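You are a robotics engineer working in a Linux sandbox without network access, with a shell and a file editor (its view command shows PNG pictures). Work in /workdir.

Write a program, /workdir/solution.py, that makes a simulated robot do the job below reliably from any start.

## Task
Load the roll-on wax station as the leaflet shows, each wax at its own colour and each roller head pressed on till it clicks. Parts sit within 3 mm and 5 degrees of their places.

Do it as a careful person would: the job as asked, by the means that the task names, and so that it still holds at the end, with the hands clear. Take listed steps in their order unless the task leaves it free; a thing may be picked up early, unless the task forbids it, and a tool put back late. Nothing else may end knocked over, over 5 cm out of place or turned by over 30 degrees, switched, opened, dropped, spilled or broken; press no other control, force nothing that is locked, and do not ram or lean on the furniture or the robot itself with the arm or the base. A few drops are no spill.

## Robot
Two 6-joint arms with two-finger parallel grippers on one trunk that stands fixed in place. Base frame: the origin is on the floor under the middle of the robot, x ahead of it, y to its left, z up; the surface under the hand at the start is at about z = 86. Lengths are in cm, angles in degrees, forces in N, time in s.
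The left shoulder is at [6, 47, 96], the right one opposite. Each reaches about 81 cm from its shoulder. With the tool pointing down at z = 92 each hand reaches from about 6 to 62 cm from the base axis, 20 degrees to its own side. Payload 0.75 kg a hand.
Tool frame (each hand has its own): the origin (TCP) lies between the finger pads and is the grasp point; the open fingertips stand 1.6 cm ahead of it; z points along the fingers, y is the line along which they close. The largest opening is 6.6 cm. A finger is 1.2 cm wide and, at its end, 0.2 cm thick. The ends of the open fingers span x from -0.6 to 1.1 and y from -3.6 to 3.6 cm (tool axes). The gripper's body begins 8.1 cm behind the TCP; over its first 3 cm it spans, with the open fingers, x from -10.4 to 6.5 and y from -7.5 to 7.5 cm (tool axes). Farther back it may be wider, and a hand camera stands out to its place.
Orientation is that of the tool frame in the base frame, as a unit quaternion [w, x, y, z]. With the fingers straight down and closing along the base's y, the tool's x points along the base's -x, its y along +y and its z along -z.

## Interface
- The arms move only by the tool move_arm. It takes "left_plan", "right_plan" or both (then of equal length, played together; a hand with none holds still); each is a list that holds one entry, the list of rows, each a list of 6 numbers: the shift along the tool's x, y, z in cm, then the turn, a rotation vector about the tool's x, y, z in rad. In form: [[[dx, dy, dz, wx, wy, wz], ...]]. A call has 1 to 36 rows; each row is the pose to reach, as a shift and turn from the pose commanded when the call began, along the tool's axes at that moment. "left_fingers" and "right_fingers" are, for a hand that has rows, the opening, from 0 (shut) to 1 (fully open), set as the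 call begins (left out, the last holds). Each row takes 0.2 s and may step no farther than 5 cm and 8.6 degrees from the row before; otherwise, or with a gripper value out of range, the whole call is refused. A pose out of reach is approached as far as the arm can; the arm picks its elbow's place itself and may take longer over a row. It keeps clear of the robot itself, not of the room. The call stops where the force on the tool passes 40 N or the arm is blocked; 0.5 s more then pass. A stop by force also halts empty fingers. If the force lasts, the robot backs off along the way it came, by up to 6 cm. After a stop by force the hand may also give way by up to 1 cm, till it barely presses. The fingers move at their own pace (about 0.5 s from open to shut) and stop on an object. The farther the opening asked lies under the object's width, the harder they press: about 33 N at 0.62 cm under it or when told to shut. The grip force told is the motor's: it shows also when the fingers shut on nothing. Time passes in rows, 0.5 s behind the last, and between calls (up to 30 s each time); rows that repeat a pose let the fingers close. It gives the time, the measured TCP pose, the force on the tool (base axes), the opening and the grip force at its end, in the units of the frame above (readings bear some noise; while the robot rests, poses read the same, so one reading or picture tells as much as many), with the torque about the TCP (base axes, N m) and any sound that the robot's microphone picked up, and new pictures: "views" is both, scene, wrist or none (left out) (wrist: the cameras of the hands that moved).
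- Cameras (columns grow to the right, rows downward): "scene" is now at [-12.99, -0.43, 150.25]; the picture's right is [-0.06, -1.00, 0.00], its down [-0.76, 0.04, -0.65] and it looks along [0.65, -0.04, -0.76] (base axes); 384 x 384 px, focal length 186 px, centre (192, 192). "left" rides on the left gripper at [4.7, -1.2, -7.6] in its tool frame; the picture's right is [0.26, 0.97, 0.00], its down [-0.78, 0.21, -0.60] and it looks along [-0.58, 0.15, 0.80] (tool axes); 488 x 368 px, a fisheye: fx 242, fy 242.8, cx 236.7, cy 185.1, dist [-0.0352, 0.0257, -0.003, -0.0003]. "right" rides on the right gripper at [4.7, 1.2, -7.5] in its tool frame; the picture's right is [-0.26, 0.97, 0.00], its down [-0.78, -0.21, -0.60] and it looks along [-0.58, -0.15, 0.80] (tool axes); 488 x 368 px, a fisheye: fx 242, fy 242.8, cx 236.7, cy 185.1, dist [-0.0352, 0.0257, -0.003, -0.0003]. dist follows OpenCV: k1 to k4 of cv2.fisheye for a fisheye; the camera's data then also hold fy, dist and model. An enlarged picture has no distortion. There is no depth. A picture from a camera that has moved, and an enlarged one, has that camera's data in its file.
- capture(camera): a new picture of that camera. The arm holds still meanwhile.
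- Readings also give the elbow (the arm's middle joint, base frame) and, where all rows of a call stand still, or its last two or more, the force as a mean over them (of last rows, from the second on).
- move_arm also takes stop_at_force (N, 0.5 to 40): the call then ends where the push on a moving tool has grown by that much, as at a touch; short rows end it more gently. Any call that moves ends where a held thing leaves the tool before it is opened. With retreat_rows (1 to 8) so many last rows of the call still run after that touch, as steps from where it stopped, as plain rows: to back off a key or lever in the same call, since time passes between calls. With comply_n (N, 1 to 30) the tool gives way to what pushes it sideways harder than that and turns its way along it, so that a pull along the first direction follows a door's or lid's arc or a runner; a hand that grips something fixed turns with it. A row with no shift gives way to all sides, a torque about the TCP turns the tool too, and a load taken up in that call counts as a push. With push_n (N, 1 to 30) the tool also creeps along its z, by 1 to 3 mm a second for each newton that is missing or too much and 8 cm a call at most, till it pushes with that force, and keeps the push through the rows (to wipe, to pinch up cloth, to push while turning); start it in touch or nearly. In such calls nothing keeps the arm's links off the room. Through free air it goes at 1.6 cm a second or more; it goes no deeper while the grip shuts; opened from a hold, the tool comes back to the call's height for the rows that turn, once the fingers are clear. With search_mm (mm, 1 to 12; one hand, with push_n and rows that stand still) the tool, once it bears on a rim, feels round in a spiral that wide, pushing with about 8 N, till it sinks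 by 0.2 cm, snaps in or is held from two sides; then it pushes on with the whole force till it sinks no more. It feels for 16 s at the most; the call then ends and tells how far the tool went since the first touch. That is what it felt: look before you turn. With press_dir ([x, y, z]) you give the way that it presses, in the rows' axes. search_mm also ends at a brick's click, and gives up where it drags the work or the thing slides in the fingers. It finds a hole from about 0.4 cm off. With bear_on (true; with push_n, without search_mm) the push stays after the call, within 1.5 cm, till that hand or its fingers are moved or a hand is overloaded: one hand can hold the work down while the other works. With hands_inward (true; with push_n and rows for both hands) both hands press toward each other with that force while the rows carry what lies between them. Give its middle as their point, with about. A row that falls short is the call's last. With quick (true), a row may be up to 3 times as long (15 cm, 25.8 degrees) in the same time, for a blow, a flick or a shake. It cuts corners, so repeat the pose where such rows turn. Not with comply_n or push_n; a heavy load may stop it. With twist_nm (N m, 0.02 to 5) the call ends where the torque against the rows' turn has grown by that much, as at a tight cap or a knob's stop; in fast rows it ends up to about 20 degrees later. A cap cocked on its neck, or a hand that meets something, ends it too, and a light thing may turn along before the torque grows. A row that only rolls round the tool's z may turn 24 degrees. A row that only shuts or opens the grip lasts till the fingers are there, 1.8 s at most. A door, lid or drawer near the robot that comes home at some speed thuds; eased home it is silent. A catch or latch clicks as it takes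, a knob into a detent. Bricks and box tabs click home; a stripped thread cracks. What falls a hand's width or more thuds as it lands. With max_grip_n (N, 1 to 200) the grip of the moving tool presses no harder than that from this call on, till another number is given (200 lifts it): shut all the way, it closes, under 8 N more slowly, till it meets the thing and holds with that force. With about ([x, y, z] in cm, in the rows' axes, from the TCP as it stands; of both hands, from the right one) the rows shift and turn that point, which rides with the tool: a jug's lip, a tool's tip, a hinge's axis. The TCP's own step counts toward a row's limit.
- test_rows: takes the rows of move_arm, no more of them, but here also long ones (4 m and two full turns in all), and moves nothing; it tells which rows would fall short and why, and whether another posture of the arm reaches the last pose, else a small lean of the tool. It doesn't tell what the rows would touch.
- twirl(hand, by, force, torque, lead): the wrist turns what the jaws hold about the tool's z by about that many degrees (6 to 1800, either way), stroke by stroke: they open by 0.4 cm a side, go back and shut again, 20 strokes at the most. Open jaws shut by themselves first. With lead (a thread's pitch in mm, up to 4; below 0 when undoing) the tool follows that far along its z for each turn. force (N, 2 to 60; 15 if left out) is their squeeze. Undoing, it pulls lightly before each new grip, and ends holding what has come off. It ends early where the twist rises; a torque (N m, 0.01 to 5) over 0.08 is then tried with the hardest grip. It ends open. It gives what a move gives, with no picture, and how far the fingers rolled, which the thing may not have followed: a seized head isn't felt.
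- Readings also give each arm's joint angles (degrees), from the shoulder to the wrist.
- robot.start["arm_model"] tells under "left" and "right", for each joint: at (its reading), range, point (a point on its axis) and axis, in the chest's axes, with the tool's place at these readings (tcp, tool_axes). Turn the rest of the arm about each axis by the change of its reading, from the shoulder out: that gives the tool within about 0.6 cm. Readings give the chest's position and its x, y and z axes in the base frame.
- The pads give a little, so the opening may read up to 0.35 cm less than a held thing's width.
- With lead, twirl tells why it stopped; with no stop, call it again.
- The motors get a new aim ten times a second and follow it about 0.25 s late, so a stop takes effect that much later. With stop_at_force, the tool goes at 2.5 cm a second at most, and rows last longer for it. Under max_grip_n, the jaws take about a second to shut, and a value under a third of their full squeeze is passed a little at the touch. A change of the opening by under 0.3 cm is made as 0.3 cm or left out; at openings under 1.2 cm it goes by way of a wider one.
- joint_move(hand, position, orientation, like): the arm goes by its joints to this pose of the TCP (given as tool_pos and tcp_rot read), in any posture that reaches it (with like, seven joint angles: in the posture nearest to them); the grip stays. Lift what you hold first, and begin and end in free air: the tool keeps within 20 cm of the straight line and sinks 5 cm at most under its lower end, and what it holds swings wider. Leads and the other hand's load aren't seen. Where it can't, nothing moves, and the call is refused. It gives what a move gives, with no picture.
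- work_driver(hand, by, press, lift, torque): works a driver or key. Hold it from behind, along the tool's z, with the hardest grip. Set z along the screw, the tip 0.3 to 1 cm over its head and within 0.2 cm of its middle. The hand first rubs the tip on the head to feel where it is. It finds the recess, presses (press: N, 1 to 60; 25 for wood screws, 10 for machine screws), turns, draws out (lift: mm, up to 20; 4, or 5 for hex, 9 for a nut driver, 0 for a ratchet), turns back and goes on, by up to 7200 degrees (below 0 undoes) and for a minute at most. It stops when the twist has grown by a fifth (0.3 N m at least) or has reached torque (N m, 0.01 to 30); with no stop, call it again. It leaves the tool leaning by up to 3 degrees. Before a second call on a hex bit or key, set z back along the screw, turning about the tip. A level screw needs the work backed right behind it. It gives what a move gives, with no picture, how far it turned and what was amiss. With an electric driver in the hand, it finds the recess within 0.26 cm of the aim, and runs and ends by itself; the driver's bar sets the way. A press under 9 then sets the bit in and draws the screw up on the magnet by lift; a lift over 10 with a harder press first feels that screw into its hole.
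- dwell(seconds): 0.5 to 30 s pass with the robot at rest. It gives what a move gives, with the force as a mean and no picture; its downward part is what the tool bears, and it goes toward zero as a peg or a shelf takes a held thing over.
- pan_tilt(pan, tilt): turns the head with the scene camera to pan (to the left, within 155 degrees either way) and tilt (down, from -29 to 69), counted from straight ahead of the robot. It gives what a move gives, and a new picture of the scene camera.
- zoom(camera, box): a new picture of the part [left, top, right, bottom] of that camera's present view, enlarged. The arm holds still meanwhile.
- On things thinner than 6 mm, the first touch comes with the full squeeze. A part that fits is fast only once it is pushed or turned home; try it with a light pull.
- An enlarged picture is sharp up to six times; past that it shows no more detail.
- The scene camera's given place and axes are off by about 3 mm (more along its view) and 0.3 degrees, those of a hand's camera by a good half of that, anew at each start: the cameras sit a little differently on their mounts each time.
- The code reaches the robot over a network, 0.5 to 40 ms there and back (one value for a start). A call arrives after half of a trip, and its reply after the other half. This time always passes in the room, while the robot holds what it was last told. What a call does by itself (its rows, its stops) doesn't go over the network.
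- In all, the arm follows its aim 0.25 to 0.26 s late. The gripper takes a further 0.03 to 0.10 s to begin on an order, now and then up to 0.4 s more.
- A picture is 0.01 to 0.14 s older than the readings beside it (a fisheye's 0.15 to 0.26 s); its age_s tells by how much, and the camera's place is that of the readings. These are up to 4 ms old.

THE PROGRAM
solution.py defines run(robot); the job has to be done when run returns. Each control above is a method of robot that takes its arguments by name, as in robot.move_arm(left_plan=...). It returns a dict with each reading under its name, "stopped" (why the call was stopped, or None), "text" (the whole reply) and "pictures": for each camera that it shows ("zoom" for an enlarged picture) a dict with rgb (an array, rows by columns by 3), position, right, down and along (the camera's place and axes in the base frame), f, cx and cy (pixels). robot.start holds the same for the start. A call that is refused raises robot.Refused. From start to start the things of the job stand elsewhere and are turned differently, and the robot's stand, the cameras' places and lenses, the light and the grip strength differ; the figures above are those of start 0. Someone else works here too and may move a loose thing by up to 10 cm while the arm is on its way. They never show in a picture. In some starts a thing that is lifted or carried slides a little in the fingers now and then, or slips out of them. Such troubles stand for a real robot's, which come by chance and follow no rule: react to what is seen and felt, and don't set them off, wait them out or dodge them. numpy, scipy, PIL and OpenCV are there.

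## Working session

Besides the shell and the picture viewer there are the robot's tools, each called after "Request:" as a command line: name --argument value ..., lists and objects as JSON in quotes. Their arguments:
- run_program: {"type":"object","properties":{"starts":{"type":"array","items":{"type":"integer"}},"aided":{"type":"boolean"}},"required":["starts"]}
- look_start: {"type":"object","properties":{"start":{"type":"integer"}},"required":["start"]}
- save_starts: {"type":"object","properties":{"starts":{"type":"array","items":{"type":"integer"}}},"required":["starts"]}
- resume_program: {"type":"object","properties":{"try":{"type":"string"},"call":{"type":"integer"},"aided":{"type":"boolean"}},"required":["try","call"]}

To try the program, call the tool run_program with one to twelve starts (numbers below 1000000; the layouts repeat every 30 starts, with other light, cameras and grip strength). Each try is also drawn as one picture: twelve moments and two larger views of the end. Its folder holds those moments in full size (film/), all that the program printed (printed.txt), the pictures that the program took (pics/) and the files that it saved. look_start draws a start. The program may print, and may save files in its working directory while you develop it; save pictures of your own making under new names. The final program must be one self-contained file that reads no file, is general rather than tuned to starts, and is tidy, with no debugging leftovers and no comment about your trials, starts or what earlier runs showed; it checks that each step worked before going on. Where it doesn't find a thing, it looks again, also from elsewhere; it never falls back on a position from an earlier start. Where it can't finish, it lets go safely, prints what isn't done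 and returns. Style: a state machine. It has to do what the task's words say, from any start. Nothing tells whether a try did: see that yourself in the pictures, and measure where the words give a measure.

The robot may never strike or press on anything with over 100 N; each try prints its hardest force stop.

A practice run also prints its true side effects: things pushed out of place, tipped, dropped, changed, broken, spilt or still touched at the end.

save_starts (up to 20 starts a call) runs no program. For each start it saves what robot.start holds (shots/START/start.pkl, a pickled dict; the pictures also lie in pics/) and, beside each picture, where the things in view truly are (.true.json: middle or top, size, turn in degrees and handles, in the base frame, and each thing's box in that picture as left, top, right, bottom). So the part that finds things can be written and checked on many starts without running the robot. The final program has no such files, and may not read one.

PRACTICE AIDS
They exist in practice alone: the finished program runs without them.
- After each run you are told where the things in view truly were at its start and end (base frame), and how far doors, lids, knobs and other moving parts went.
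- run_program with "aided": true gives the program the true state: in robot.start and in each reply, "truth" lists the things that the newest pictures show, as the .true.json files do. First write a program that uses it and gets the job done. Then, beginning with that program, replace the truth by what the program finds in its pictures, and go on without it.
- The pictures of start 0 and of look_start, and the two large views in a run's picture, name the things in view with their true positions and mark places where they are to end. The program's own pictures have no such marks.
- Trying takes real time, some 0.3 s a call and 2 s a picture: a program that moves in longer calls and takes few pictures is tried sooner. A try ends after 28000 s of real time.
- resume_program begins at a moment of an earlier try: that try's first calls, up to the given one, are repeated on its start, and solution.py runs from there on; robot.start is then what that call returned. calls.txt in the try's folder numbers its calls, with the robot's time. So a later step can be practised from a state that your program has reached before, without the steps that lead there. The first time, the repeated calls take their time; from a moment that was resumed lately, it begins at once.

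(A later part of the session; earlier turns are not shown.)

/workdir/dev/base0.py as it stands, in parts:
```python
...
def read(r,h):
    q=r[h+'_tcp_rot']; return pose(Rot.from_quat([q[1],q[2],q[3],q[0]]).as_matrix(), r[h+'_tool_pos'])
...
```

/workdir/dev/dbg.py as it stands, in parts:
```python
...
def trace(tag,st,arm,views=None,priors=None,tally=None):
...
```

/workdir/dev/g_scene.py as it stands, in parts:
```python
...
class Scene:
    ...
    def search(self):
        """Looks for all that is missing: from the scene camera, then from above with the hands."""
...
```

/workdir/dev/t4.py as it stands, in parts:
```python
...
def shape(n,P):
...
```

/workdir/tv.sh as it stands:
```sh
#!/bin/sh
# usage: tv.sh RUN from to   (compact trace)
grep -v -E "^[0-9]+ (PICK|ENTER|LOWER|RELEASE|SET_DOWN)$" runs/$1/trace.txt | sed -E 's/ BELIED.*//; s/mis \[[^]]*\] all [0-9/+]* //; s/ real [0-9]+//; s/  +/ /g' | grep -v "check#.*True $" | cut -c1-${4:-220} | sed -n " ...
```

```bash
cd /workdir; echo == 0; grep -E "LOST|FOUND|TROUBLE|find#|False" runs/015_start0/trace.txt | head -8 | cut -c1-200; for s in 4 9 7 1 5; do echo == $s; grep -E "MOVE|LOST|FOUND|TROUBLE|find#|False|REPLY" runs/015_start$s/trace.txt | sed -E 's/ real [0-9]+//; s/  +/ /g; s/ cost [0-9.]+//' | cut -c1-130 | awk -v s=$s '{ if (s==4 && NR>36) exit; if (s==1||s==5) { if ($0 ~ /MOVE/) {last=$0; next} else if (last!="") {print last; last=""} } print }'; done
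```

```text
== 0
7   find#0 ('dock', 'tray') missing []
7   find#1 ('refill', 'heater') missing []
62   find#4 ('heater', 'refill', 'head', 'cover') missing []
127   LOST dock [42.69 15.06 87.7]
127   check#10 False ddock:85/414
136   FOUND dock [48.99 16.7 87.68] up [-0 -.01 1]
136   find#11 ('dock', 'tray') missing []
== 4
14 find#0 ('dock', 'tray') missing []
14 find#1 ('refill', 'heater') missing []
73 find#4 ('heater', 'refill', 'head', 'cover') missing []
73 MOVE heater [38.8 1.13 91.3] left final [30.62 16.83 87.42] tilt 30 w 3.7 call 16
136 MOVE heater [30.88 16.84 92.1] left final [30.6 16.83 87.4] tilt 20 w 3.7 call 46
148 MOVE heater [30.89 16.87 92.07] left final [30.61 16.84 87.4] tilt 20 w 3.7 call 60
159 MOVE heater [30.81 16.94 92.08] left final [30.6 16.84 87.4] tilt 20 w 3.7 call 73
172 MOVE heater [30.83 16.9 92.08] left final [30.61 16.84 87.39] tilt 20 w 3.7 call 87
183 MOVE heater [30.8 16.88 92.09] left final [30.61 16.84 87.39] tilt 20 w 3.7 call 100
194 MOVE heater [30.82 16.89 92.09] left final [30.61 16.84 87.39] tilt 20 w 3.7 call 113
206 MOVE heater [30.9 16.93 92.06] left final [30.62 16.84 87.39] tilt 20 w 3.7 call 127
217 MOVE heater [30.9 16.85 92.07] left final [30.62 16.84 87.38] tilt 20 w 3.7 call 140
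228 MOVE heater [30.84 16.87 92.09] left final [30.62 16.84 87.38] tilt 20 w 3.7 call 153
239 MOVE heater [30.88 16.86 92.09] left final [30.62 16.84 87.38] tilt 20 w 3.7 call 166
251 MOVE heater [30.88 16.86 92.09] left final [30.63 16.84 87.38] tilt 20 w 3.7 call 179
262 MOVE heater [30.84 16.85 92.09] left final [30.63 16.85 87.37] tilt 20 w 3.7 call 192
273 MOVE heater [30.85 16.85 92.08] left final [30.63 16.84 87.37] tilt 20 w 3.7 call 205
284 MOVE heater [30.84 16.85 92.08] left final [30.63 16.85 87.37] tilt 20 w 3.7 call 218
296 MOVE heater [30.88 16.89 92.09] left final [30.63 16.85 87.37] tilt 20 w 3.7 call 231
307 MOVE heater [30.89 16.85 92.07] left final [30.64 16.85 87.36] tilt 20 w 3.7 call 244
319 MOVE heater [30.87 16.86 92.06] left final [30.64 16.85 87.36] tilt 20 w 3.7 call 257
330 MOVE heater [30.9 16.85 92.06] left final [30.64 16.85 87.36] tilt 20 w 3.7 call 271
342 MOVE heater [30.92 16.95 92.03] left final [30.65 16.85 87.36] tilt 20 w 3.7 call 284
353 MOVE heater [30.86 16.91 92.07] left final [30.65 16.85 87.35] tilt 20 w 3.7 call 297
365 MOVE heater [30.88 16.89 92.08] left final [30.65 16.85 87.35] tilt 20 w 3.7 call 310
376 MOVE heater [30.9 16.84 92.09] left final [30.65 16.85 87.35] tilt 20 w 3.7 call 323
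387 MOVE heater [30.82 16.92 92.06] left final [30.65 16.85 87.35] tilt 20 w 3.7 call 336
398 MOVE heater [30.85 16.9 92.07] left final [30.65 16.85 87.34] tilt 20 w 3.7 call 349
410 MOVE heater [30.89 16.87 92.07] left final [30.66 16.85 87.34] tilt 20 w 3.7 call 362
421 MOVE heater [30.9 16.85 92.06] left final [30.66 16.85 87.34] tilt 20 w 3.7 call 375
433 MOVE heater [30.92 16.85 92.06] left final [30.66 16.85 87.34] tilt 20 w 3.7 call 388
444 MOVE heater [30.92 16.86 92.04] left final [30.67 16.85 87.33] tilt 20 w 3.7 call 401
455 MOVE heater [30.93 16.86 92.06] left final [30.67 16.85 87.33] tilt 20 w 3.7 call 414
467 MOVE heater [30.9 16.86 92.06] left final [30.67 16.85 87.33] tilt 20 w 3.7 call 427
478 MOVE heater [30.89 16.85 92.08] left final [30.67 16.85 87.33] tilt 20 w 3.7 call 440
489 MOVE heater [38.5 -18.47 91.25] right to [40.09 12.37 86] tilt 50 w 3.7 call 453
== 9
13 find#0 ('dock', 'tray') missing []
13 find#1 ('refill', 'heater') missing []
73 find#4 ('heater', 'refill', 'head', 'cover') missing []
73 MOVE heater [40.55 .12 91.3] right to [26.25 11.19 86] tilt 40 w 3.7 call 16
137 MOVE heater [26.2 11.23 90.9] left final [35.86 16.55 87.41] tilt 20 w 3.7 call 34
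176 MOVE heater [36.07 16.59 92.16] left final [35.87 16.58 87.4] tilt 20 w 3.7 call 63
187 MOVE heater [36.06 16.56 92.16] left final [35.87 16.58 87.4] tilt 20 w 3.7 call 76
197 MOVE heater [36.09 16.53 92.16] left final [35.87 16.58 87.39] tilt 20 w 3.7 call 89
208 MOVE heater [36.08 16.55 92.16] left final [35.87 16.58 87.39] tilt 20 w 3.7 call 102
219 MOVE heater [36.09 16.54 92.15] left final [35.87 16.58 87.39] tilt 20 w 3.7 call 115
230 MOVE heater [39.03 -9.52 91.31] right to [40.63 -3.81 86.45] tilt 20 w 3.7 call 128
270 MOVE heater [40.79 -3.78 91.32] left final [37.19 24.45 87.38] tilt 30 w 3.7 call 153
312 MOVE heater [40.9 -19.48 91.3] right to [28.01 8.7 86] tilt 50 w 3.7 call 180
366 MOVE heater [27.79 8.82 90.87] left final [38.52 32.38 87.4] tilt 20 w 3.7 call 207
410 MOVE azulene refill [34.24 -9.79 92] left final [35.9 16.59 88.93] tilt 40 w 2.2 call 234
451 LOST azulene refill [35.92 16.47 94.58]
462 find#56 ('refill', 'heater') missing ['azulene refill']
480 find#59 ('heater', 'refill', 'head', 'cover') missing ['azulene refill']
501 find#62 ('heater', 'refill', 'head', 'cover') missing ['azulene refill']
513 find#63 ('refill', 'heater') missing ['azulene refill']
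531 find#66 ('heater', 'refill', 'head', 'cover') missing ['azulene refill']
556 find#69 ('heater', 'refill', 'head', 'cover') missing ['azulene refill']
556 MOVE rose refill [35.39 .62 92] left final [37.22 24.49 88.96] tilt 30 w 2.2 call 292
610 find#75 ('refill', 'heater') missing ['azulene refill']
628 find#78 ('heater', 'refill', 'head', 'cover') missing ['azulene refill']
649 find#81 ('heater', 'refill', 'head', 'cover') missing ['azulene refill']
661 find#82 ('refill', 'heater') missing ['azulene refill']
678 find#85 ('heater', 'refill', 'head', 'cover') missing ['azulene refill']
700 find#88 ('heater', 'refill', 'head', 'cover') missing ['azulene refill']
700 MOVE honey refill [34.39 -19.61 92.01] right to [27.98 8.7 86] tilt 40 w 5.0 call 347
751 find#93 ('refill', 'heater') missing ['azulene refill']
769 find#96 ('heater', 'refill', 'head', 'cover') missing ['azulene refill']
794 find#99 ('heater', 'refill', 'head', 'cover') missing ['azulene refill']
806 find#100 ('refill', 'heater') missing ['azulene refill']
824 find#103 ('heater', 'refill', 'head', 'cover') missing ['azulene refill']
850 find#106 ('heater', 'refill', 'head', 'cover') missing ['azulene refill']
850 MOVE honey refill [28.25 8.79 91.6] left final [38.52 32.35 88.97] tilt 20 w 2.2 call 394
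899 find#112 ('refill', 'heater') missing ['azulene refill']
916 find#115 ('heater', 'refill', 'head', 'cover') missing ['azulene refill']
938 find#118 ('heater', 'refill', 'head', 'cover') missing ['azulene refill']
950 find#119 ('refill', 'heater') missing ['azulene refill']
968 find#122 ('heater', 'refill', 'head', 'cover') missing ['azulene refill']
993 find#125 ('heater', 'refill', 'head', 'cover') missing ['azulene refill']
== 7
14 find#0 ('dock', 'tray') missing []
14 find#1 ('refill', 'heater') missing []
71 find#4 ('heater', 'refill', 'head', 'cover') missing ['cover']
123 find#7 ('heater', 'refill', 'head', 'cover') missing []
123 MOVE heater [51.77 -12.48 91.3] right to [36.98 8.58 86] tilt 40 w 3.7 call 22
187 MOVE heater [36.92 8.59 90.9] left final [49.06 11.51 87.42] tilt 30 w 3.7 call 44
222 MOVE heater [49.26 11.53 92.2] left final [49.06 11.52 87.41] tilt 30 w 3.7 call 67
235 MOVE heater [51.61 -22.27 91.31] right to [36.96 8.58 86] tilt 50 w 3.7 call 81
277 MOVE heater [37.21 8.47 90.9] left final [47.62 19.41 87.41] tilt 20 w 3.7 call 105
320 MOVE rose refill [44.32 -6.71 92.01] right to [51.34 -21.42 86.47] tilt 30 w 5.0 call 133
361 MOVE heater [52.05 -2.64 91.29] right to [36.94 8.58 86] tilt 40 w 3.7 call 152
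390 MOVE heater [36.87 8.77 90.89] left final [46.21 27.29 87.4] tilt 20 w 3.7 call 172
441 MOVE azulene refill [45.4 -12.39 91.92] right to [38.74 6.09 86] tilt 40 w 5.0 call 200
479 MOVE azulene refill [38.85 6.45 91.6] left final [49.08 11.56 88.97] tilt 40 w 2.2 call 223
526 MOVE rose refill [51.42 -21.33 92.12] right to [36.91 8.58 86] tilt 40 w 2.2 call 252
560 MOVE rose refill [36.84 8.58 91.6] left final [47.64 19.41 88.98] tilt 30 w 2.2 call 270
604 MOVE honey refill [45.13 -22.18 92] right to [36.9 8.59 86] tilt 40 w 2.2 call 298
639 MOVE honey refill [36.99 8.76 91.6] left final [46.18 27.24 89.02] tilt 10 w 2.2 call 317
680 MOVE azulene head [44.43 -1.49 87.51] left to [36.89 8.58 86] tilt 30 w 5.0 call 343
714 MOVE azulene head [36.89 8.55 87.4] left final [49.14 11.49 99.32] tilt 30 w 2.2 call 364
765 REPLY 412 None {'heard': 'snap'}
770 MOVE azulene head [48.9 11.55 100.97] left final [49.17 11.6 99.38] tilt 40 w 2.2 call 422
830 TROUBLE Trouble("the azulene head doesn't click home")
836 MOVE azulene head [49 11.5 100.9] left final [49.19 11.51 99.3] tilt 39 w 2.2 call 511
861 TROUBLE Refused('row 1 steps farther than a row can; nothing moved')
866 MOVE rose head [39 -22.03 87.77] right to [38.67 8.58 86] tilt 29 w 5.0 call 549
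898 MOVE rose head [38.72 8.62 87.37] left final [47.74 19.41 99.28] tilt 20 w 2.2 call 567
947 REPLY 603 None {'heard': 'snap'}
954 MOVE honey head [39.16 -12.22 87.85] right to [36.87 8.58 86] tilt 40 w 2.2 call 615
986 MOVE honey head [36.95 8.57 87.39] left final [46.26 27.3 99.29] tilt 10 w 2.2 call 634
1042 REPLY 678 None {'heard': 'snap'}
1048 MOVE honey head [46.26 27.26 100.84] left to [36.87 11.08 86] tilt 19 w 5.0 call 687
1070 REPLY 696 None {'heard': 'pop'}
1077 MOVE honey head [36.73 11.17 87.43] left final [46.52 27.47 99.41] tilt 10 w 2.2 call 707
1109 REPLY 724 stopped in row 6 (left hand): the force on the tool passed its limit at 43 N (the readings are from after the stop)
1109 TROUBLE Trouble('the left arm stopped: stopped in row 6 (left hand): the force on the tool passed its limit at 43 N (the read
1110 REPLY 725 None {'stops so far': '1, the hardest at 43 N'}
1112 REPLY 726 None {'stops so far': '1, the hardest at 43 N'}
1120 REPLY 727 None {'stops so far': '1, the hardest at 43 N'}
1126 REPLY 728 None {'stops so far': '1, the hardest at 43 N'}
1130 REPLY 731 None {'stops so far': '1, the hardest at 43 N'}
1132 REPLY 732 None {'stops so far': '1, the hardest at 43 N'}
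1134 REPLY 733 None {'stops so far': '1, the hardest at 43 N'}
1136 REPLY 734 None {'stops so far': '1, the hardest at 43 N'}
1136 MOVE honey head [37.01 8.09 87.39] left final [46.74 26.84 99.33] tilt 10 w 2.2 call 739
1144 REPLY 740 None {'stops so far': '1, the hardest at 43 N'}
1151 REPLY 741 None {'stops so far': '1, the hardest at 43 N'}
1154 REPLY 744 None {'stops so far': '1, the hardest at 43 N'}
1155 REPLY 745 None {'stops so far': '1, the hardest at 43 N'}
1162 REPLY 746 None {'stops so far': '1, the hardest at 43 N'}
1166 REPLY 749 None {'stops so far': '1, the hardest at 43 N'}
1166 TROUBLE Trouble('the honey head has shifted in the fingers')
1168 REPLY 752 None {'stops so far': '1, the hardest at 43 N'}
1169 REPLY 753 None {'stops so far': '1, the hardest at 43 N'}
1177 REPLY 754 None {'stops so far': '1, the hardest at 43 N'}
1180 REPLY 755 None {'stops so far': '1, the hardest at 43 N'}
1183 REPLY 758 None {'stops so far': '1, the hardest at 43 N'}
1184 REPLY 761 None {'stops so far': '1, the hardest at 43 N'}
1185 REPLY 762 None {'stops so far': '1, the hardest at 43 N'}
1188 REPLY 763 None {'stops so far': '1, the hardest at 43 N'}
1190 REPLY 764 None {'stops so far': '1, the hardest at 43 N'}
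1190 MOVE honey head [38.58 6.12 87.4] left final [46.31 27.27 99.26] tilt 10 w 2.2 call 769
1194 REPLY 770 None {'stops so far': '1, the hardest at 43 N'}
1196 REPLY 773 None {'stops so far': '1, the hardest at 43 N'}
1198 REPLY 776 None {'stops so far': '1, the hardest at 43 N'}
1199 REPLY 777 None {'stops so far': '1, the hardest at 43 N'}
1201 REPLY 778 None {'stops so far': '1, the hardest at 43 N'}
1209 REPLY 779 None {'stops so far': '1, the hardest at 43 N'}
1212 REPLY 780 None {'stops so far': '1, the hardest at 43 N'}
1216 REPLY 783 None {'stops so far': '1, the hardest at 43 N'}
1217 REPLY 786 None {'stops so far': '1, the hardest at 43 N'}
1218 REPLY 787 None {'stops so far': '1, the hardest at 43 N'}
1219 REPLY 788 None {'stops so far': '1, the hardest at 43 N'}
1220 REPLY 789 None {'stops so far': '1, the hardest at 43 N'}
1220 REPLY 790 None {'stops so far': '1, the hardest at 43 N'}
1222 REPLY 791 None {'stops so far': '1, the hardest at 43 N'}
1223 REPLY 792 None {'stops so far': '1, the hardest at 43 N'}
1223 REPLY 793 None {'stops so far': '1, the hardest at 43 N'}
1224 REPLY 794 None {'stops so far': '1, the hardest at 43 N'}
1225 REPLY 795 None {'stops so far': '1, the hardest at 43 N'}
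1226 REPLY 796 None {'stops so far': '1, the hardest at 43 N'}
1226 REPLY 797 None {'stops so far': '1, the hardest at 43 N'}
1227 REPLY 798 None {'stops so far': '1, the hardest at 43 N'}
1228 REPLY 799 None {'stops so far': '1, the hardest at 43 N'}
1229 REPLY 802 None {'stops so far': '1, the hardest at 43 N'}
1230 REPLY 805 None {'stops so far': '1, the hardest at 43 N'}
1230 REPLY 806 None {'stops so far': '1, the hardest at 43 N'}
1230 TROUBLE Trouble("the honey head doesn't click home")
1232 REPLY 809 None {'stops so far': '1, the hardest at 43 N'}
1234 REPLY 810 None {'stops so far': '1, the hardest at 43 N'}
1235 REPLY 811 None {'stops so far': '1, the hardest at 43 N'}
1235 LOST honey head [46.23 27.41 98.58]
1243 REPLY 817 None {'stops so far': '1, the hardest at 43 N'}
1243 find#142 ('refill', 'heater') missing []
1249 REPLY 820 None {'stops so far': '1, the hardest at 43 N'}
1256 REPLY 822 None {'stops so far': '1, the hardest at 43 N'}
1260 REPLY 823 None {'stops so far': '1, the hardest at 43 N'}
1260 find#145 ('heater', 'refill', 'head', 'cover') missing ['honey head']
1272 REPLY 825 None {'stops so far': '1, the hardest at 43 N'}
1277 REPLY 826 None {'stops so far': '1, the hardest at 43 N'}
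1284 REPLY 828 None {'stops so far': '1, the hardest at 43 N'}
1288 REPLY 829 None {'stops so far': '1, the hardest at 43 N'}
1288 find#148 ('heater', 'refill', 'head', 'cover') missing ['honey head']
1312 REPLY 831 None {'stops so far': '1, the hardest at 43 N'}
1312 find#149 ('refill', 'heater') missing []
1318 REPLY 834 None {'stops so far': '1, the hardest at 43 N'}
1325 REPLY 836 None {'stops so far': '1, the hardest at 43 N'}
1328 REPLY 837 None {'stops so far': '1, the hardest at 43 N'}
1328 find#152 ('heater', 'refill', 'head', 'cover') missing ['honey head']
1340 REPLY 839 None {'stops so far': '1, the hardest at 43 N'}
1346 REPLY 840 None {'stops so far': '1, the hardest at 43 N'}
1353 REPLY 842 None {'stops so far': '1, the hardest at 43 N'}
1357 REPLY 843 None {'stops so far': '1, the hardest at 43 N'}
1357 find#155 ('heater', 'refill', 'head', 'cover') missing ['honey head']
1388 REPLY 845 None {'stops so far': '1, the hardest at 43 N'}
== 1
14 find#0 ('dock', 'tray') missing []
14 find#1 ('refill', 'heater') missing []
76 find#4 ('heater', 'refill', 'head', 'cover') missing []
134 MOVE heater [46.25 -2.94 91.29] left final [43.57 28.28 87.41] tilt 40 w 3.7 call 38
149 REPLY 48 stopped in row 6 (left hand): the held thing left the tool; the commanded pose is now the measured one {}
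149 TROUBLE Trouble('the left arm stopped: stopped in row 6 (left hand): the held thing left the tool; the commanded pose is now t
150 LOST heater [46.07 -2.89 95.66]
159 FOUND heater [46.09 -2.75 91.29] up [0 -.01 1]
159 find#13 ('refill', 'heater') missing []
495 MOVE azulene head [34.07 7.37 87.79] left final [42.13 20.42 99.32] tilt 20 w 2.2 call 259
536 REPLY 287 None {'heard': 'snap'}
541 MOVE rose head [33.28 -12.25 87.78] left final [43.58 28.16 99.36] tilt 30 w 2.2 call 296
555 LOST rose head [33.25 -12.24 87.8]
555 TROUBLE Trouble('missed the rose head')
567 find#60 ('refill', 'heater') missing []
582 FOUND rose head [38.47 -12.36 87.71] up [-0 0 1]
582 find#63 ('heater', 'refill', 'head', 'cover') missing []
582 MOVE rose head [38.47 -12.36 87.71] left final [43.58 28.17 99.37] tilt 40 w 2.2 call 316
621 REPLY 341 None {'heard': 'snap'}
627 MOVE honey head [33.6 -2.44 87.9] left final [44.98 36.15 99.44] tilt 30 w 2.2 call 351
671 REPLY 378 None {'heard': 'snap'}
== 5
12 find#0 ('dock', 'tray') missing []
12 find#1 ('refill', 'heater') missing []
68 find#4 ('heater', 'refill', 'head', 'cover') missing ['cover']
119 find#7 ('heater', 'refill', 'head', 'cover') missing []
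702 MOVE azulene head [26.22 -4.13 87.87] left final [32.13 12.78 99.21] tilt 20 w 2.2 call 423
736 REPLY 448 None {'heard': 'snap'}
778 MOVE rose head [26.4 -3.99 87.86] left final [34.69 20.37 99.21] tilt 20 w 2.2 call 477
826 REPLY 510 None {'heard': 'snap'}
866 MOVE honey head [26.3 -3.93 87.86] left final [37.13 27.94 99.29] tilt 20 w 2.2 call 538
913 REPLY 564 None {'heard': 'snap'}
1005 MOVE cover [28.24 -3.81 87.77] left final [34.71 20.34 99.69] tilt 20 w 2.8 call 625
1025 LOST cover [28.02 -3.01 87.77]
1025 TROUBLE Trouble("the cover isn't where it was")
1040 find#121 ('refill', 'heater') missing []
1055 FOUND cover [30.99 -12.98 87.72] up [.01 -.02 1]
1055 find#124 ('heater', 'refill', 'head', 'cover') missing []
```

```bash
cd /workdir; ./tv.sh 015_start0 4 16 200; echo; ./tv.sh 015_start9 1 400 200 | grep -B9 "LOST azulene refill" | head -10; python3 - <<'E'
import cv2,re,numpy as np
t=open('/workdir/runs/015_start9/trace.txt').read().split('LOST azulene refill')[0]
n=int(re.findall(r'look#(\d+)',t)[-1]); print(n)
cv2.imwrite('/workdir/v/a.png',cv2.resize(cv2.imread(f'/workdir/runs/015_start9/look{n:03d}.jpg'),None,fx=1.6,fy=1.6))
E
```

```text
51 down#2 right [3.2 .7 -1 -5.4 -1.3 1.7] 472/603
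62 down#3 left [-.1 -1.3 2.3 .9 -2 2.9] 1245/1519
62 find#4 ('heater', 'refill', 'head', 'cover') missing []
62 MOVE heater [48.91 -6.24 91.3] right to [34.64 4.97 86] tilt 30 w 3.7 cost 10.8 call 16
105 look#5 r | heater [-.01 -.03 -.02][-.2 -0 -.2] 161/162+183/190 | tool [.21 -.72 -.04][.7 -.3 -.1] 56/95+95/95
107 look#6 r | heater [.04 -0 -.01][.1 -.2 .1] 169/184+135/142 | tool [.09 -.01 .02][-.1 0 .1] 51/95+84/95
118 look#7 r | tool [.04 -.08 .09][.5 .6 -.1] 25/62+79/91 | hold [.02 -.01 .01][.3 -.3 .2] 154/166+132/139
121 look#8 r | tool [.09 -.03 -.06][.3 -.2 0] 26/62+76/93 | hold [-.01 -.01 .02][-0 .1 .1] 147/168+136/138
127 look#9 r | heater [-.09 -.11 -.02][-.5 .1 .6] 166/172+168/179 | tool [.02 -.03 .08][-.1 .5 -.4] 31/94+78/95
127 LOST dock [42.69 15.06 87.7]
127 check#10 False ddock:85/414
127 SEARCH
136 FOUND dock [48.99 16.7 87.68] up [-0 -.01 1]

410 MOVE azulene refill [34.24 -9.79 92] left final [35.9 16.59 88.93] tilt 40 w 2.2 cost 5.4 call 234
423 look#51 l | refill [-.02 -.04 -0][-.3 0 .3] 121/154+183/192 | tool [-.01 -.2 .01][-0 -0 -.1] 46/91+47/47
435 look#52 l | heater [-.02 -.03 .03][-.4 -.2 -.2] 24/25+172/186 | dock [-.01 -0 0][-0 -0 -0] 9/9+306/336 | tool [.01 -.01 -.04][.3 .1 -.1] 11/56+0/33 | hold [-.1 .05 .02][-1 -.3 -.4] 121/167+135/164
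437 look#53 l | heater [-.03 -.02 .01][-.3 -.2 -.1] 20/28+137/145 | dock [0 -0 0][-0 -0 -0] 15/15+301/327 | tool [.04 -.03 .02][-.1 -0 -0] 17/56+0/34 | hold [-.01 -.02 0][.8 0 .6] 99/112+142/164
443 go [.09 .02 -.35 .03 -.19 .01] F [-.1 .9 3.6] w 2.12
445 go [.13 -.1 -4.1 -.24 -.23 -.16] F [1 .6 4.6] w 2.12
446 go [.12 -.06 -7.52 .01 -.08 -.03] F [1.1 -.4 4.3] w 2.12
448 go [.14 -.15 -8.15 -.25 -.29 -.18] F [1.2 .5 4.7] w 2.12
451 look#54 l | refill [-.06 .01 .03][.5 -.1 -.1] 50/68+21/53 | tool [-.02 -.03 .02][-0 .1 -.1] 45/91+32/96
451 LOST azulene refill [35.92 16.47 94.58]
54
```

View /workdir/v/a.png

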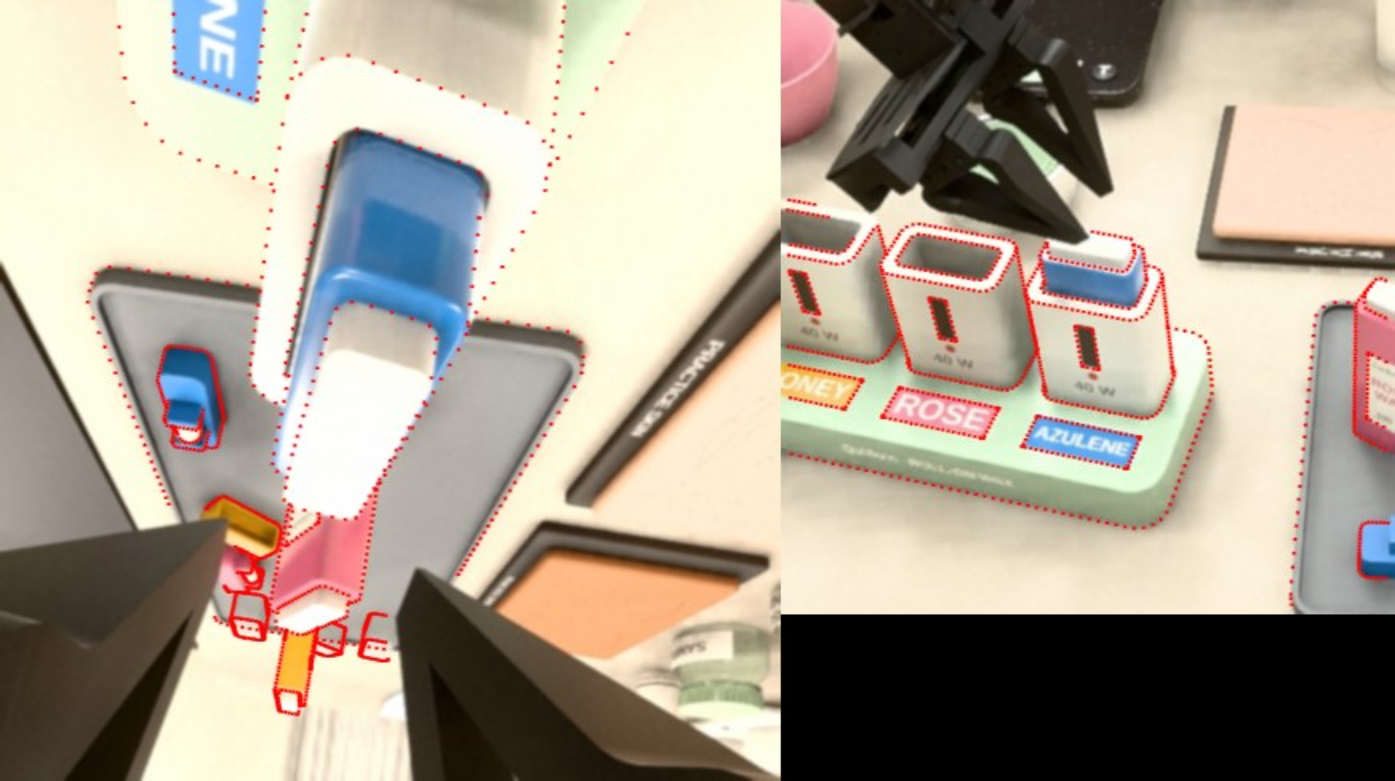

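```bash
cd /workdir; cat > stats.py <<'E'
import re,glob,sys,collections,numpy as np
H=[];C=collections.defaultdict(list);S=[];P=collections.defaultdict(list);att=collections.Counter()
for f in sorted(sum([glob.glob(f'runs/{a}*/trace.txt') for a in sys.argv[1:]],[])):
    run=f.split('/')[1]; L=open(f).read().split('\n'); kind=None; st=None; looks=0; lastF=0
    for i,l in enumerate(L):
        m=re.match(r'\d+ MOVE (?:\w+ )?(heater|refill|head|cover)',l)
        if m: kind=m[1]
        m=re.match(r'\d+ ([A-Z_]+)$',l)
        if m:
            if st=='ENTER': att[kind,looks]+=1
            st=m[1]; looks=0
        if 'look#' in l:
            looks+=1
            m=re.search(r'hold \[([^\]]*)\]\[([^\]]*)\] ([\d/+]+)',l)
            if m:
                p=np.array(m[1].split(),float); r=np.array(m[2].split(),float); c=np.array(re.findall(r'\d+',m[3]),float)
                P['hold',kind].append(c[::2].sum()/max(1,c[1::2].sum()))
                if np.abs(p).max()>.45 or np.abs(r).max()>4: H.append((run,re.search(r'look#\d+',l)[0],kind,st,m[1],m[2],m[3]))
            m=re.search(kind+r' \[([^\]]*)\]\[([^\]]*)\] ([\d/+]+)',l)
            if m and st in('PICK','RELEASE','SET_DOWN'):
                c=np.array(re.findall(r'\d+',m[3]),float); P[st,kind].append(c[::2].sum()/max(1,c[1::2].sum()))
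        if 'check#' in l:
            for n,a,b in re.findall(r'(\w+):(\d+)/(\d+)',l): C[n[1:]].append((round((int(a)+8)/int(b),2),run[4:],re.search(r'#\d+',l)[0],a+'/'+b))
        m=re.search(r'(steer|go) \[.* F \[([^\]]*)\]',l)
        if m: lastF=float(m[2].split()[2])
        if "'snap'" in l: S.append(round(lastF))
for h in H: print(*h)
for k,v in C.items(): print(k,sorted(v)[:4])
print('force before snap',S); print('looks in ENTER',sorted(att.items()))
for k,v in sorted(P.items()): print(k,len(v),np.round(sorted(v)[:4],2),np.median(v).round(2))
E
python3 stats.py 014 015
```

```text
014_start3 look#100 cover ENTER .16 -.03 .09 .2 4.2 0 62/82+51/77
015_start1 look#24 heater ENTER .12 .01 .51 -.2 -.3 0 154/162+102/135
015_start1 look#25 heater ENTER .3 0 .61 .4 .8 0 116/128+80/98
015_start1 look#70 head ENTER .05 .03 .5 -.1 0 .4 100/130+56/59
015_start1 look#88 cover ENTER .23 .07 -.09 -.7 4.1 -.6 49/86+64/85
015_start4 look#156 head SET_DOWN -.05 .04 .26 -.1 -4.7 .7 100/125+0/0
015_start4 look#186 cover SET_DOWN .17 -.05 -.13 .2 -4.7 -.1 83/104+0/0
015_start4 look#187 cover SET_DOWN -.34 -0 .58 -.1 -1.1 -.3 91/99+0/0
015_start4 look#197 cover SET_DOWN .21 -.02 -.13 .1 -4.4 .4 84/99+0/0
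015_start4 look#207 cover SET_DOWN .12 .02 .06 0 -4.8 .1 84/99+0/0
015_start4 look#208 cover SET_DOWN -.29 -.02 .51 0 -1.2 -.1 91/101+0/0
015_start4 look#218 cover SET_DOWN .09 .03 .09 0 -4.7 .1 83/99+0/0
015_start4 look#229 cover SET_DOWN .18 -.05 -.11 -0 -4.4 .3 88/105+0/0
015_start4 look#240 cover SET_DOWN .21 -.05 -.12 -.1 -4.4 .2 83/104+0/0
015_start4 look#251 cover SET_DOWN .21 -.07 -.17 -.1 -4.6 .4 84/105+0/0
015_start4 look#262 cover SET_DOWN .11 .03 .03 .1 -4.6 .2 82/98+0/0
015_start4 look#273 cover SET_DOWN .15 -0 .06 -0 -4.6 .3 88/105+0/0
015_start4 look#279 cover SET_DOWN .24 -.02 -.15 .2 -4.3 .3 82/98+0/0
015_start4 look#290 cover SET_DOWN .19 -.06 -.13 -.3 -4.6 .4 85/105+0/0
015_start4 look#301 cover SET_DOWN .1 .03 0 -0 -4.6 .2 85/99+0/0
015_start4 look#302 cover SET_DOWN -.32 -.01 .56 .1 -1.2 -.2 89/103+0/0
015_start7 look#122 head ENTER .01 .03 -.08 .2 -15.7 0 100/133+72/87
015_start7 look#123 head SET_DOWN -.27 -0 -.89 0 -28.6 -.7 93/154+40/57
015_start7 look#128 head ENTER -.34 .01 -.05 -.1 -38.7 -.7 70/140+45/84
015_start7 look#129 head SET_DOWN -.13 -.06 -.22 .1 8.1 .6 113/131+0/0
015_start9 look#42 heater SET_DOWN -1.01 .03 -1.35 .2 -5.5 .1 68/92+0/0
refi [(0.14, 'start7', '#141', '1/65'), (0.37, 'start5', '#85', '14/59'), (0.43, 'start5', '#75', '18/60'), (0.43, 'start5', '#80', '18/60')]
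head [(0.07, 'start10', '#89', '11/258'), (0.08, 'start1', '#100', '2/122'), (0.08, 'start10', '#84', '13/258'), (0.08, 'start10', '#98', '12/258')]
heat [(0.81, 'start3', '#66', '44/64'), (0.86, 'start3', '#66', '17/29'), (1.0, 'start7', '#125', '12/20'), (1.19, 'start4', '#148', '11/16')]
dock [(0.22, 'start0', '#10', '85/414'), (0.68, 'start11', '#88', '193/297'), (0.72, 'start11', '#46', '208/300'), (0.72, 'start11', '#65', '206/297')]
force before snap [21, 23, 24, 23, 18, 22, 20, 17, 16, 20, 20, 18, 20, 18, 22, 18, 21, 15, 20, 22]
looks in ENTER [(('cover', 2), 13), (('cover', 3), 2), (('head', 2), 18), (('head', 3), 5), (('heater', 0), 1), (('heater', 2), 28), (('heater', 3), 1), (('refill', 2), 24)]
('PICK', 'cover') 64 [0.12 0.82 0.83 0.84] 0.98
('PICK', 'head') 51 [0.71 0.73 0.75 0.75] 0.86
('PICK', 'heater') 445 [0.82 0.86 0.87 0.9 ] 0.94
('PICK', 'refill') 47 [0.7  0.71 0.73 0.73] 0.88
('RELEASE', 'cover') 15 [0.71 0.75 0.75 0.84] 0.9
('RELEASE', 'head') 23 [0.24 0.67 0.69 0.7 ] 0.73
('RELEASE', 'heater') 410 [0.88 0.91 0.91 0.91] 0.94
('RELEASE', 'refill') 31 [0.59 0.74 0.75 0.75] 0.82
('SET_DOWN', 'cover') 37 [0.61 0.85 0.87 0.89] 0.97
('SET_DOWN', 'head') 20 [0.69 0.77 0.82 0.85] 0.89
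('SET_DOWN', 'heater') 15 [0.86 0.86 0.91 0.93] 0.95
('SET_DOWN', 'refill') 16 [0.69 0.77 0.79 0.8 ] 0.87
('hold', 'cover') 92 [0.66 0.67 0.68 0.7 ] 0.89
('hold', 'head') 88 [0.51 0.53 0.57 0.6 ] 0.81
('hold', 'heater') 81 [0.72 0.74 0.81 0.84] 0.92
('hold', 'refill') 71 [0.63 0.64 0.67 0.69] 0.83
```

```bash
cd /workdir; grep -E "MOVE|LOST|FOUND|TROUBLE|False" runs/015_start4/trace.txt | sed -E 's/ real [0-9]+//; s/  +/ /g' | cut -c1-130 | sed -n '33,60p'; grep -B3 -A5 "look#42 " runs/015_start9/trace.txt | cut -c1-250;  python3 - <<'E'
import cv2,re,numpy as np
a=cv2.imread('/workdir/runs/015_start9/look042.jpg'); b=cv2.imread('/workdir/runs/015_start10/look089.jpg')
W=max(a.shape[1],b.shape[1]); cv2.imwrite('/workdir/v/a.png',np.vstack([np.pad(i,((0,0),(0,W-i.shape[1]),(0,0))) for i in (a,b)]))
E
```

```text
489 MOVE heater [38.5 -18.47 91.25] right to [40.09 12.37 86] tilt 50 w 3.7 cost 17.1 call 453
534 MOVE heater [40.02 12.39 90.89] left final [30.85 24.81 87.34] tilt 20 w 3.7 cost 0.1 call 480
578 MOVE azulene refill [32.2 -8.55 91.97] right to [23.88 12.37 86] tilt 30 w 2.2 cost 5.8 call 508
616 MOVE heater [38.66 -7.18 91.31] left final [30.9 32.81 87.39] tilt 40 w 3.7 cost 7.0 call 527
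664 MOVE honey refill [32.01 -18.37 91.99] right to [40.09 12.37 86] tilt 50 w 2.2 cost 10.7 call 555
708 MOVE honey refill [40.07 12.46 91.58] left final [30.7 16.8 88.93] tilt 20 w 2.2 cost 0.1 call 580
751 MOVE rose refill [32.35 1.24 92.02] left final [30.77 24.81 88.95] tilt 20 w 2.2 cost 0.3 call 609
785 MOVE azulene refill [23.76 12.41 91.57] left final [30.9 32.81 88.97] tilt 20 w 2.2 cost 0.4 call 637
823 MOVE honey head [26.13 -6.23 87.49] left to [23.89 12.37 86] tilt -30 w 5.0 cost 48.5 call 662
858 MOVE honey head [23.95 12.6 87.39] left to [25.69 9.88 86] tilt 40 w 5.0 cost 17.6 call 685
886 MOVE honey head [25.5 9.8 87.38] left to [40.09 9.87 86] tilt 10 w 2.2 cost 18.3 call 707
915 MOVE honey head [40.07 9.9 87.4] left final [30.75 16.77 99.22] tilt 20 w 2.2 cost 3.1 call 728
954 MOVE rose head [26.94 -16.11 87.42] right to [38.29 9.87 86] tilt -40 w 5.0 cost 24.3 call 765
991 MOVE rose head [38.1 9.18 87.37] left to [40.1 9.87 86] tilt -0 w 2.2 cost 15.3 call 787
1025 MOVE rose head [40.04 9.81 87.4] left final [30.9 24.83 99.24] tilt 20 w 2.2 cost 3.1 call 809
1067 MOVE cover [26.45 -28.31 87.2] right to [23.89 12.37 86] tilt 28 w 2.8 cost 27.1 call 848
1110 MOVE cover [23.95 12.48 87.31] left to [23.9 24.86 86] tilt 50 w 5.6 cost 12.3 call 871
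1149 MOVE cover [23.25 24.82 87.31] left to [23.89 24.87 86] tilt 30 w 5.6 cost 11.0 call 894
1169 MOVE cover [24.01 24.84 87.31] left to [23.89 24.88 86] tilt 50 w 5.6 cost 12.0 call 914
1192 MOVE cover [23.62 24.74 87.3] left to [23.89 24.88 86] tilt 30 w 5.6 cost 11.0 call 937
1212 MOVE cover [24.11 24.64 87.31] left to [23.89 24.88 86] tilt 50 w 5.6 cost 12.0 call 957
1234 MOVE cover [23.38 24.7 87.31] left to [23.88 24.87 86] tilt 30 w 5.6 cost 11.0 call 977
1254 MOVE cover [24.02 24.66 87.31] left to [23.89 24.88 86] tilt 50 w 5.6 cost 12.0 call 997
1278 MOVE cover [23.43 24.57 87.31] left to [23.89 24.88 86] tilt 30 w 5.6 cost 11.0 call 1020
1297 MOVE cover [23.94 24.73 87.31] left to [23.89 24.88 86] tilt 50 w 5.6 cost 12.0 call 1040
1320 MOVE cover [23.68 24.59 87.31] left to [23.89 24.88 86] tilt 30 w 5.6 cost 11.0 call 1063
1341 MOVE cover [23.98 24.71 87.31] left to [23.89 24.88 86] tilt 50 w 5.6 cost 12.0 call 1084
1364 MOVE cover [23.23 24.68 87.3] left to [23.88 24.88 86] tilt 30 w 5.6 cost 11.0 call 1107
333   look#40 r mis [1.3 .6 -.8 -3.5 .2 -.1] all 727/1063+1266/1450 | heater [.01 .03 .03][-0 .1 -.3] 104/108+174/180 | tool [-.15 .11 .09][.3 -0 -.3] 49/78+94/95
335   look#41 r mis [1.3 .5 -.9 -3.6 .1 0] all 691/1092+1225/1422 | heater [-.01 0 .01][-0 .1 0] 140/142+142/152 | tool [-.04 -.05 -.03][.1 .1 -0] 50/94+90/95
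339 SET_DOWN
355   look#42 r mis [.7 1.2 -1.4 -3.5 1 -.6] all 864/1119+277/296 | tool [.01 -.06 .26][.3 .1 -.4] 11/47+0/0 | hold [-1.01 .03 -1.35][.2 -5.5 .1] 68/92+0/0
358   look#43 r mis [.6 1.1 -1.3 -3.4 .9 -.7] all 554/735+460/486 | tool [-.02 -.01 .01][-0 .1 -0] 8/43+0/0 | hold [.03 .02 -.08][.1 2.9 .3] 65/90+0/0 BELIED cover 10/44+0/0
366   look#44 r mis [.7 .9 -.9 -3.5 .6 -.5] all 497/645+362/390 | heater [.02 -.24 -.03][0 -0 -.9] 131/141+0/0 | tool [-.01 .02 -.03][-.2 -.1 0] 40/93+0/0
366   check#45 True 
366 MOVE heater [27.79 8.82 90.87] left final [38.52 32.38 87.4] tilt 20 w 3.7 cost 0.3 call 207 real 915
366 PICK
```

View /workdir/v/a.png

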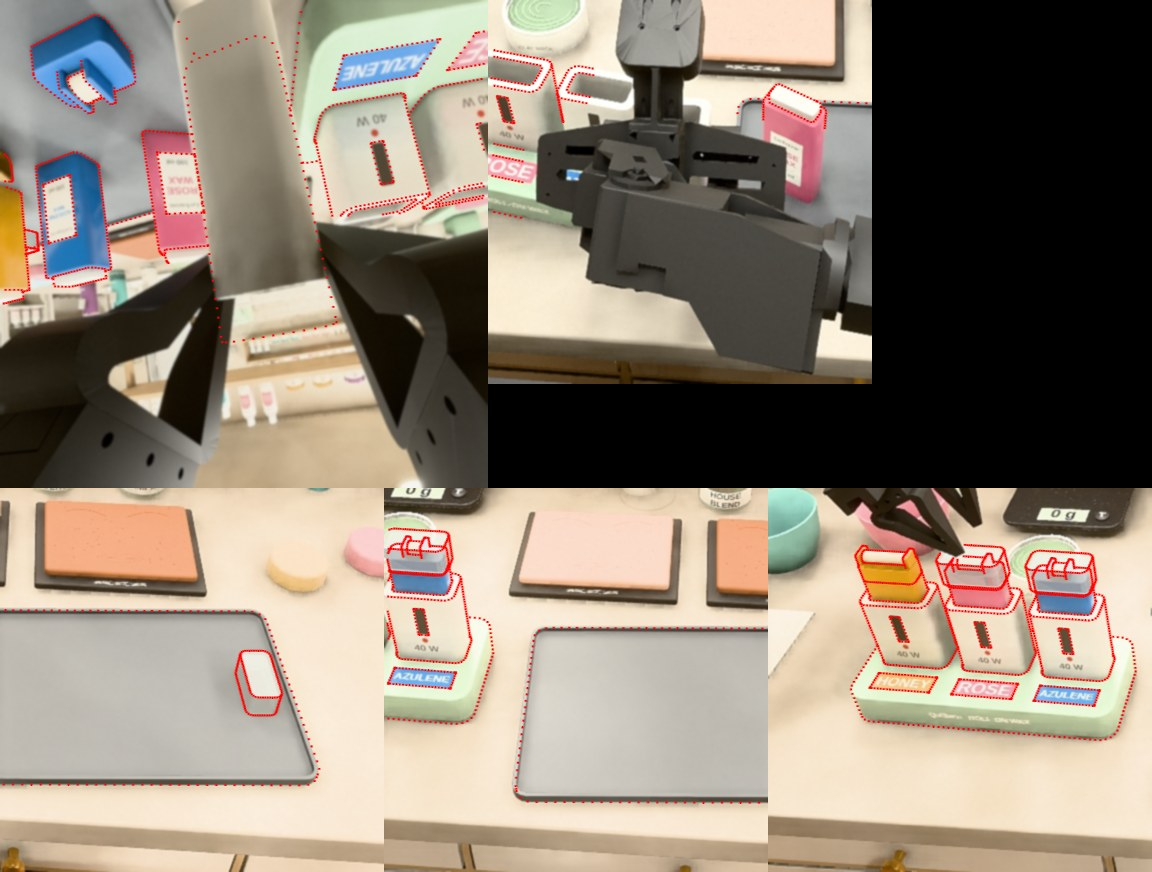

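```bash
cd /workdir/dev; cat p1.py; cat p2.py
```

```text
exec(open('rp.py').read())
class R:
    def __init__(s,n): s.start=pickle.load(open(f'/workdir/shots/{n}/start.pkl','rb'))
    def pan_tilt(s,**k): return s.start
for s in map(int,sys.argv[1:]):
    j=Job(R(s)); sc=j.scene; B=truth_things(true_list(s))
    for t in sc.missing:
        b=[b for b in B if b.name==t.name][0]; B.remove(b); t.T=b.T; t.located=True
    out=[]; t0=time.time()
    while j.plan() is State.PICK:
        m=j.move; p=m.part; kind=p.kind; tl=np.degrees(np.arcsin(-(p.T@m.grip.take)[2,0])); arm=m.arm
        out.append(f"{kind[:2] if kind!='head' else 'hd'}{m.arm.side[0].upper()}{tl:.0f}{'w' if m.grip.width>4 else ''}:{m.cost:.0f}"+('' if m.final else f'>({m.goal[0,3]:.0f},{m.goal[1,3]:.0f}{"T" if m.goal[2,3]<86.3 else ""})'))
        park=tool_down((24, 38 if arm.side == "left" else -38, TABLE + 31), 0, 0); cl=hand_cloud(arm,m.grip.opening)
        if sc.room().route(arm,cl,park,shift(z=3)@p.T@m.grip.take) is None: out.append('!in')
        p.T=m.goal.copy()
        if sc.room().route(arm,cl,shift(z=3)@p.T@m.grip.put,park) is None: out.append('!out')
    print(s,[len(k) for k in sc.stacks],len(out),f'{time.time()-t0:.0f}s',' '.join(out),flush=True)
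src=open('p1.py').read().split('for s in map')[0]; exec(src)
B=truth_things(things(3)); dock=[b for b in B if b.kind=='dock'][0]; tray=[b for b in B if b.kind=='tray'][0]; parts=[b for b in B if b not in(dock,tray)]
H=sorted([p for p in parts if p.kind=='heater'],key=lambda p:-p.T[1,3]); H[0].T=dock.T@shift(-8,1,1.2)
P=Planner(arms,dock,tray,parts,H[1])
for a in arms:
    G=[g for g in P.grips if g.cost==0 and g.T[2,2]<-.6]
    print(a.side,[ (round(np.degrees(np.arcsin(-g.T[2,0]))),round(c,1),round(float(strain(a.shoulder,H[1].T@g.T)),1)) for g,c in zip(G,grip_costs(a,P.room,H[1].T[None],G)[0])])
pl,c=P.spots(np.eye(3)); print(len(pl),sorted(set((round(x),round(y)) for x,y in pl[:,:2,3])))
im=np.clip((P.room.maps[2]-86)*20,0,255).astype(np.uint8)[::-1,::-1]; cv2.imwrite('../v/a.png',im[200:560,200:1000])
```

```bash
cd /workdir/dev; export OMP_NUM_THREADS=1; sed -i 's/while j.plan() is State.PICK:/while len(out)<34 and j.plan() is State.PICK:/' p1.py; (timeout 560 python3 p1.py 4 8 14 16 19 12 > /tmp/pa.txt 2>&1 &) ; timeout 560 python3 p1.py 5 9 15 17 13 18 6 > /tmp/pb.txt 2>&1; sleep 5; cat /tmp/pa.txt /tmp/pb.txt
```

```text
4 [5, 5, 5] 21 30s heL30:2 heR20:11>(39,-0) heL20:2 heR20:12>(39,-0) heL20:2 reR30:6>(39,-3) reL40:1 reL20:0 reL30:3 hdL-30w:14>(26,-5) hdL20:2 hdR-30w:10>(26,-5) hdL20:2 hdR50w:13>(26,-0) hdL20:2 coR20:5>(28,-3) coL20:0 coR20:5>(28,-3) coL20:0 coR20:5>(28,-3) coL20:0
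8 [5, 5, 5] 15 23s heL20:2 heL30:2 heL40:6 reL40:2 reL20:0 reL20:1 hdL30w:13>(27,2) hdL20:2 hdL30:2 hdL20:2 coL40:4 coR20:5>(27,-3) coL20:0 coR10:5>(27,-3) coL20:0
14 [5, 5, 5] 18 38s heL20:1 heR40:12>(28,-7) heL30:1 heL40:7 reL40:3 reL20:0 reL20:1 hdL20:2 hdR40w:11>(29,-2) hdL20:2 hdL-30w:11>(28,13) hdL20:2 coR20:5>(29,-2) coL20:0 coR10:5>(26,-4) coL20:0 coR20:5>(26,-4) coL20:0
16 [5, 5, 5] 15 16s heL20:2 heR30:10>(33,0) heL20:1 heL40:7 reL20:4 reL20:0 reL30:1 hdL20:2 hdL30:2 hdL20:2 coL40:5 coR20:5>(29,-2) coL20:0 coR10:5>(29,-2) coL20:0
19 [5, 5, 5] 15 18s heL20:0 heL30:2 heL30:2 reL30:1 reL20:0 reL20:1 hdL20:2 hdR-30w:14>(26,-3) hdL20:2 hdL-30w:9>(28,12) hdL20:2 coL40:3 coL40:6 coR20:5>(31,-1) coL20:0
12 [5, 5, 5] 18 23s heL30:2 heL30:4 heR40:10>(46,3) heL30:2 reL40:3 reL20:0 reL30:2 hdL-30w:14>(33,0) hdL20:2 hdR-30w:10>(33,0) hdL20:2 hdL20:2 coR20:5>(33,0) coL20:0 coR20:5>(33,0) coL20:0 coR20:5>(33,0) coL20:0
5 [5, 5, 5] 21 25s heR40:5 heR10:9>(26,-9) heL20:3 heR10:10>(26,-9) heL20:3 reR20:5>(26,-9) reL30:1 reL30:1 reR20:6>(33,-4) reL30:1 hdL30w:13>(26,-4) hdL20:2 hdR20:6>(26,-4) hdL20:2 hdR-30w:10>(26,-4) hdL20:2 coR40:3 coR20:5>(27,-4) coL20:0 coR20:5>(27,-4) coL20:0
9 [5, 5, 5] 21 29s heR40:14>(26,11T) heL20:0 heR20:16>(40,-4) heL30:5 heR30:12>(40,-6) heL30:5 reL40:5 reL30:1 reR30:6>(33,1) reL20:0 hdL20:2 hdR40w:14>(28,-4) hdL20:2 hdR30w:14>(28,-4) hdL20:2 coR10:5>(28,-4) coL20:0 coR20:5>(28,-4) coL20:0 coR20:5>(28,-4) coL20:0
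15 [5, 5, 5] 20 43s heL40:2 heR30:10>(24,12T) heL20:0 heR30:12>(24,12T) heL20:0 reL30:2 reL30:0 reR30:6>(33,2) reL20:0 hdR30w:16>(28,-0) hdL20:2 hdR30w:14>(28,-0) hdL20:2 hdL30:2 coR20:5>(28,-3) coL20:0 coR20:5>(28,-3) coL20:0 coR20:5>(28,-3) coL20:0
17 [5, 5, 5] 22 21s heL40:2 heR30:7>(27,7T) heL20:0 heR20:9>(38,-3) heL20:2 reR20:6>(36,-3) reL30:1 reR20:6>(29,-11) reL30:2 reR20:8>(36,-6) reL30:4 hdR-30w:12>(29,-11) hdL30:2 hdR20:7>(29,-11) hdL30:2 hdR50w:10>(29,-3) hdL20:2 coR40:4 coR20:5>(29,-3) coL20:0 coR20:5>(29,-3) coL20:0
13 [5, 5, 5] 19 34s heL30:2 heL30:5 heR20:8>(43,-2) heL30:2 reL30:0 reL20:0 reR30:6>(33,3) reL20:1 hdL50w:11>(31,8) hdL20:2 hdL30:3 hdR40w:11>(31,1) hdL20:2 coR10:5>(33,-4) coL30:0 coR20:5>(33,1) coL20:0 coR10:5>(33,-4) coL30:1
18 [5, 5, 5] 22 41s heL40:1 heL50:9>(45,4) heL30:1 heR20:9>(39,-1) heL20:2 reR30:6>(38,-1) reL30:1 reL20:1 reR30:6>(32,4) reL20:0 hdR-30w:13>(32,-1) hdL20:2 hdR-30w:11>(32,-1) hdL20:2 hdR30w:15>(32,-1) hdL20:2 coR20:5>(34,-1) coL20:0 coR20:5>(34,-1) coL20:0 coR20:5>(34,-1) coL20:0
6 [5, 5, 5] 20 47s heL40:3 heL40:8 heR30:21>(46,-2) heL40:8 reL30:1 reL20:0 reR30w:6>(33,3) reL20:0 hdL20:2 hdR40w:16>(32,-9) hdR-30w:10>(35,5) hdL20:2 hdR50w:10>(33,0) hdL20:2 coR20:5>(33,0) coL20:0 coR20:5>(33,0) coL20:0 coR20:5>(33,0) coL20:0
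```

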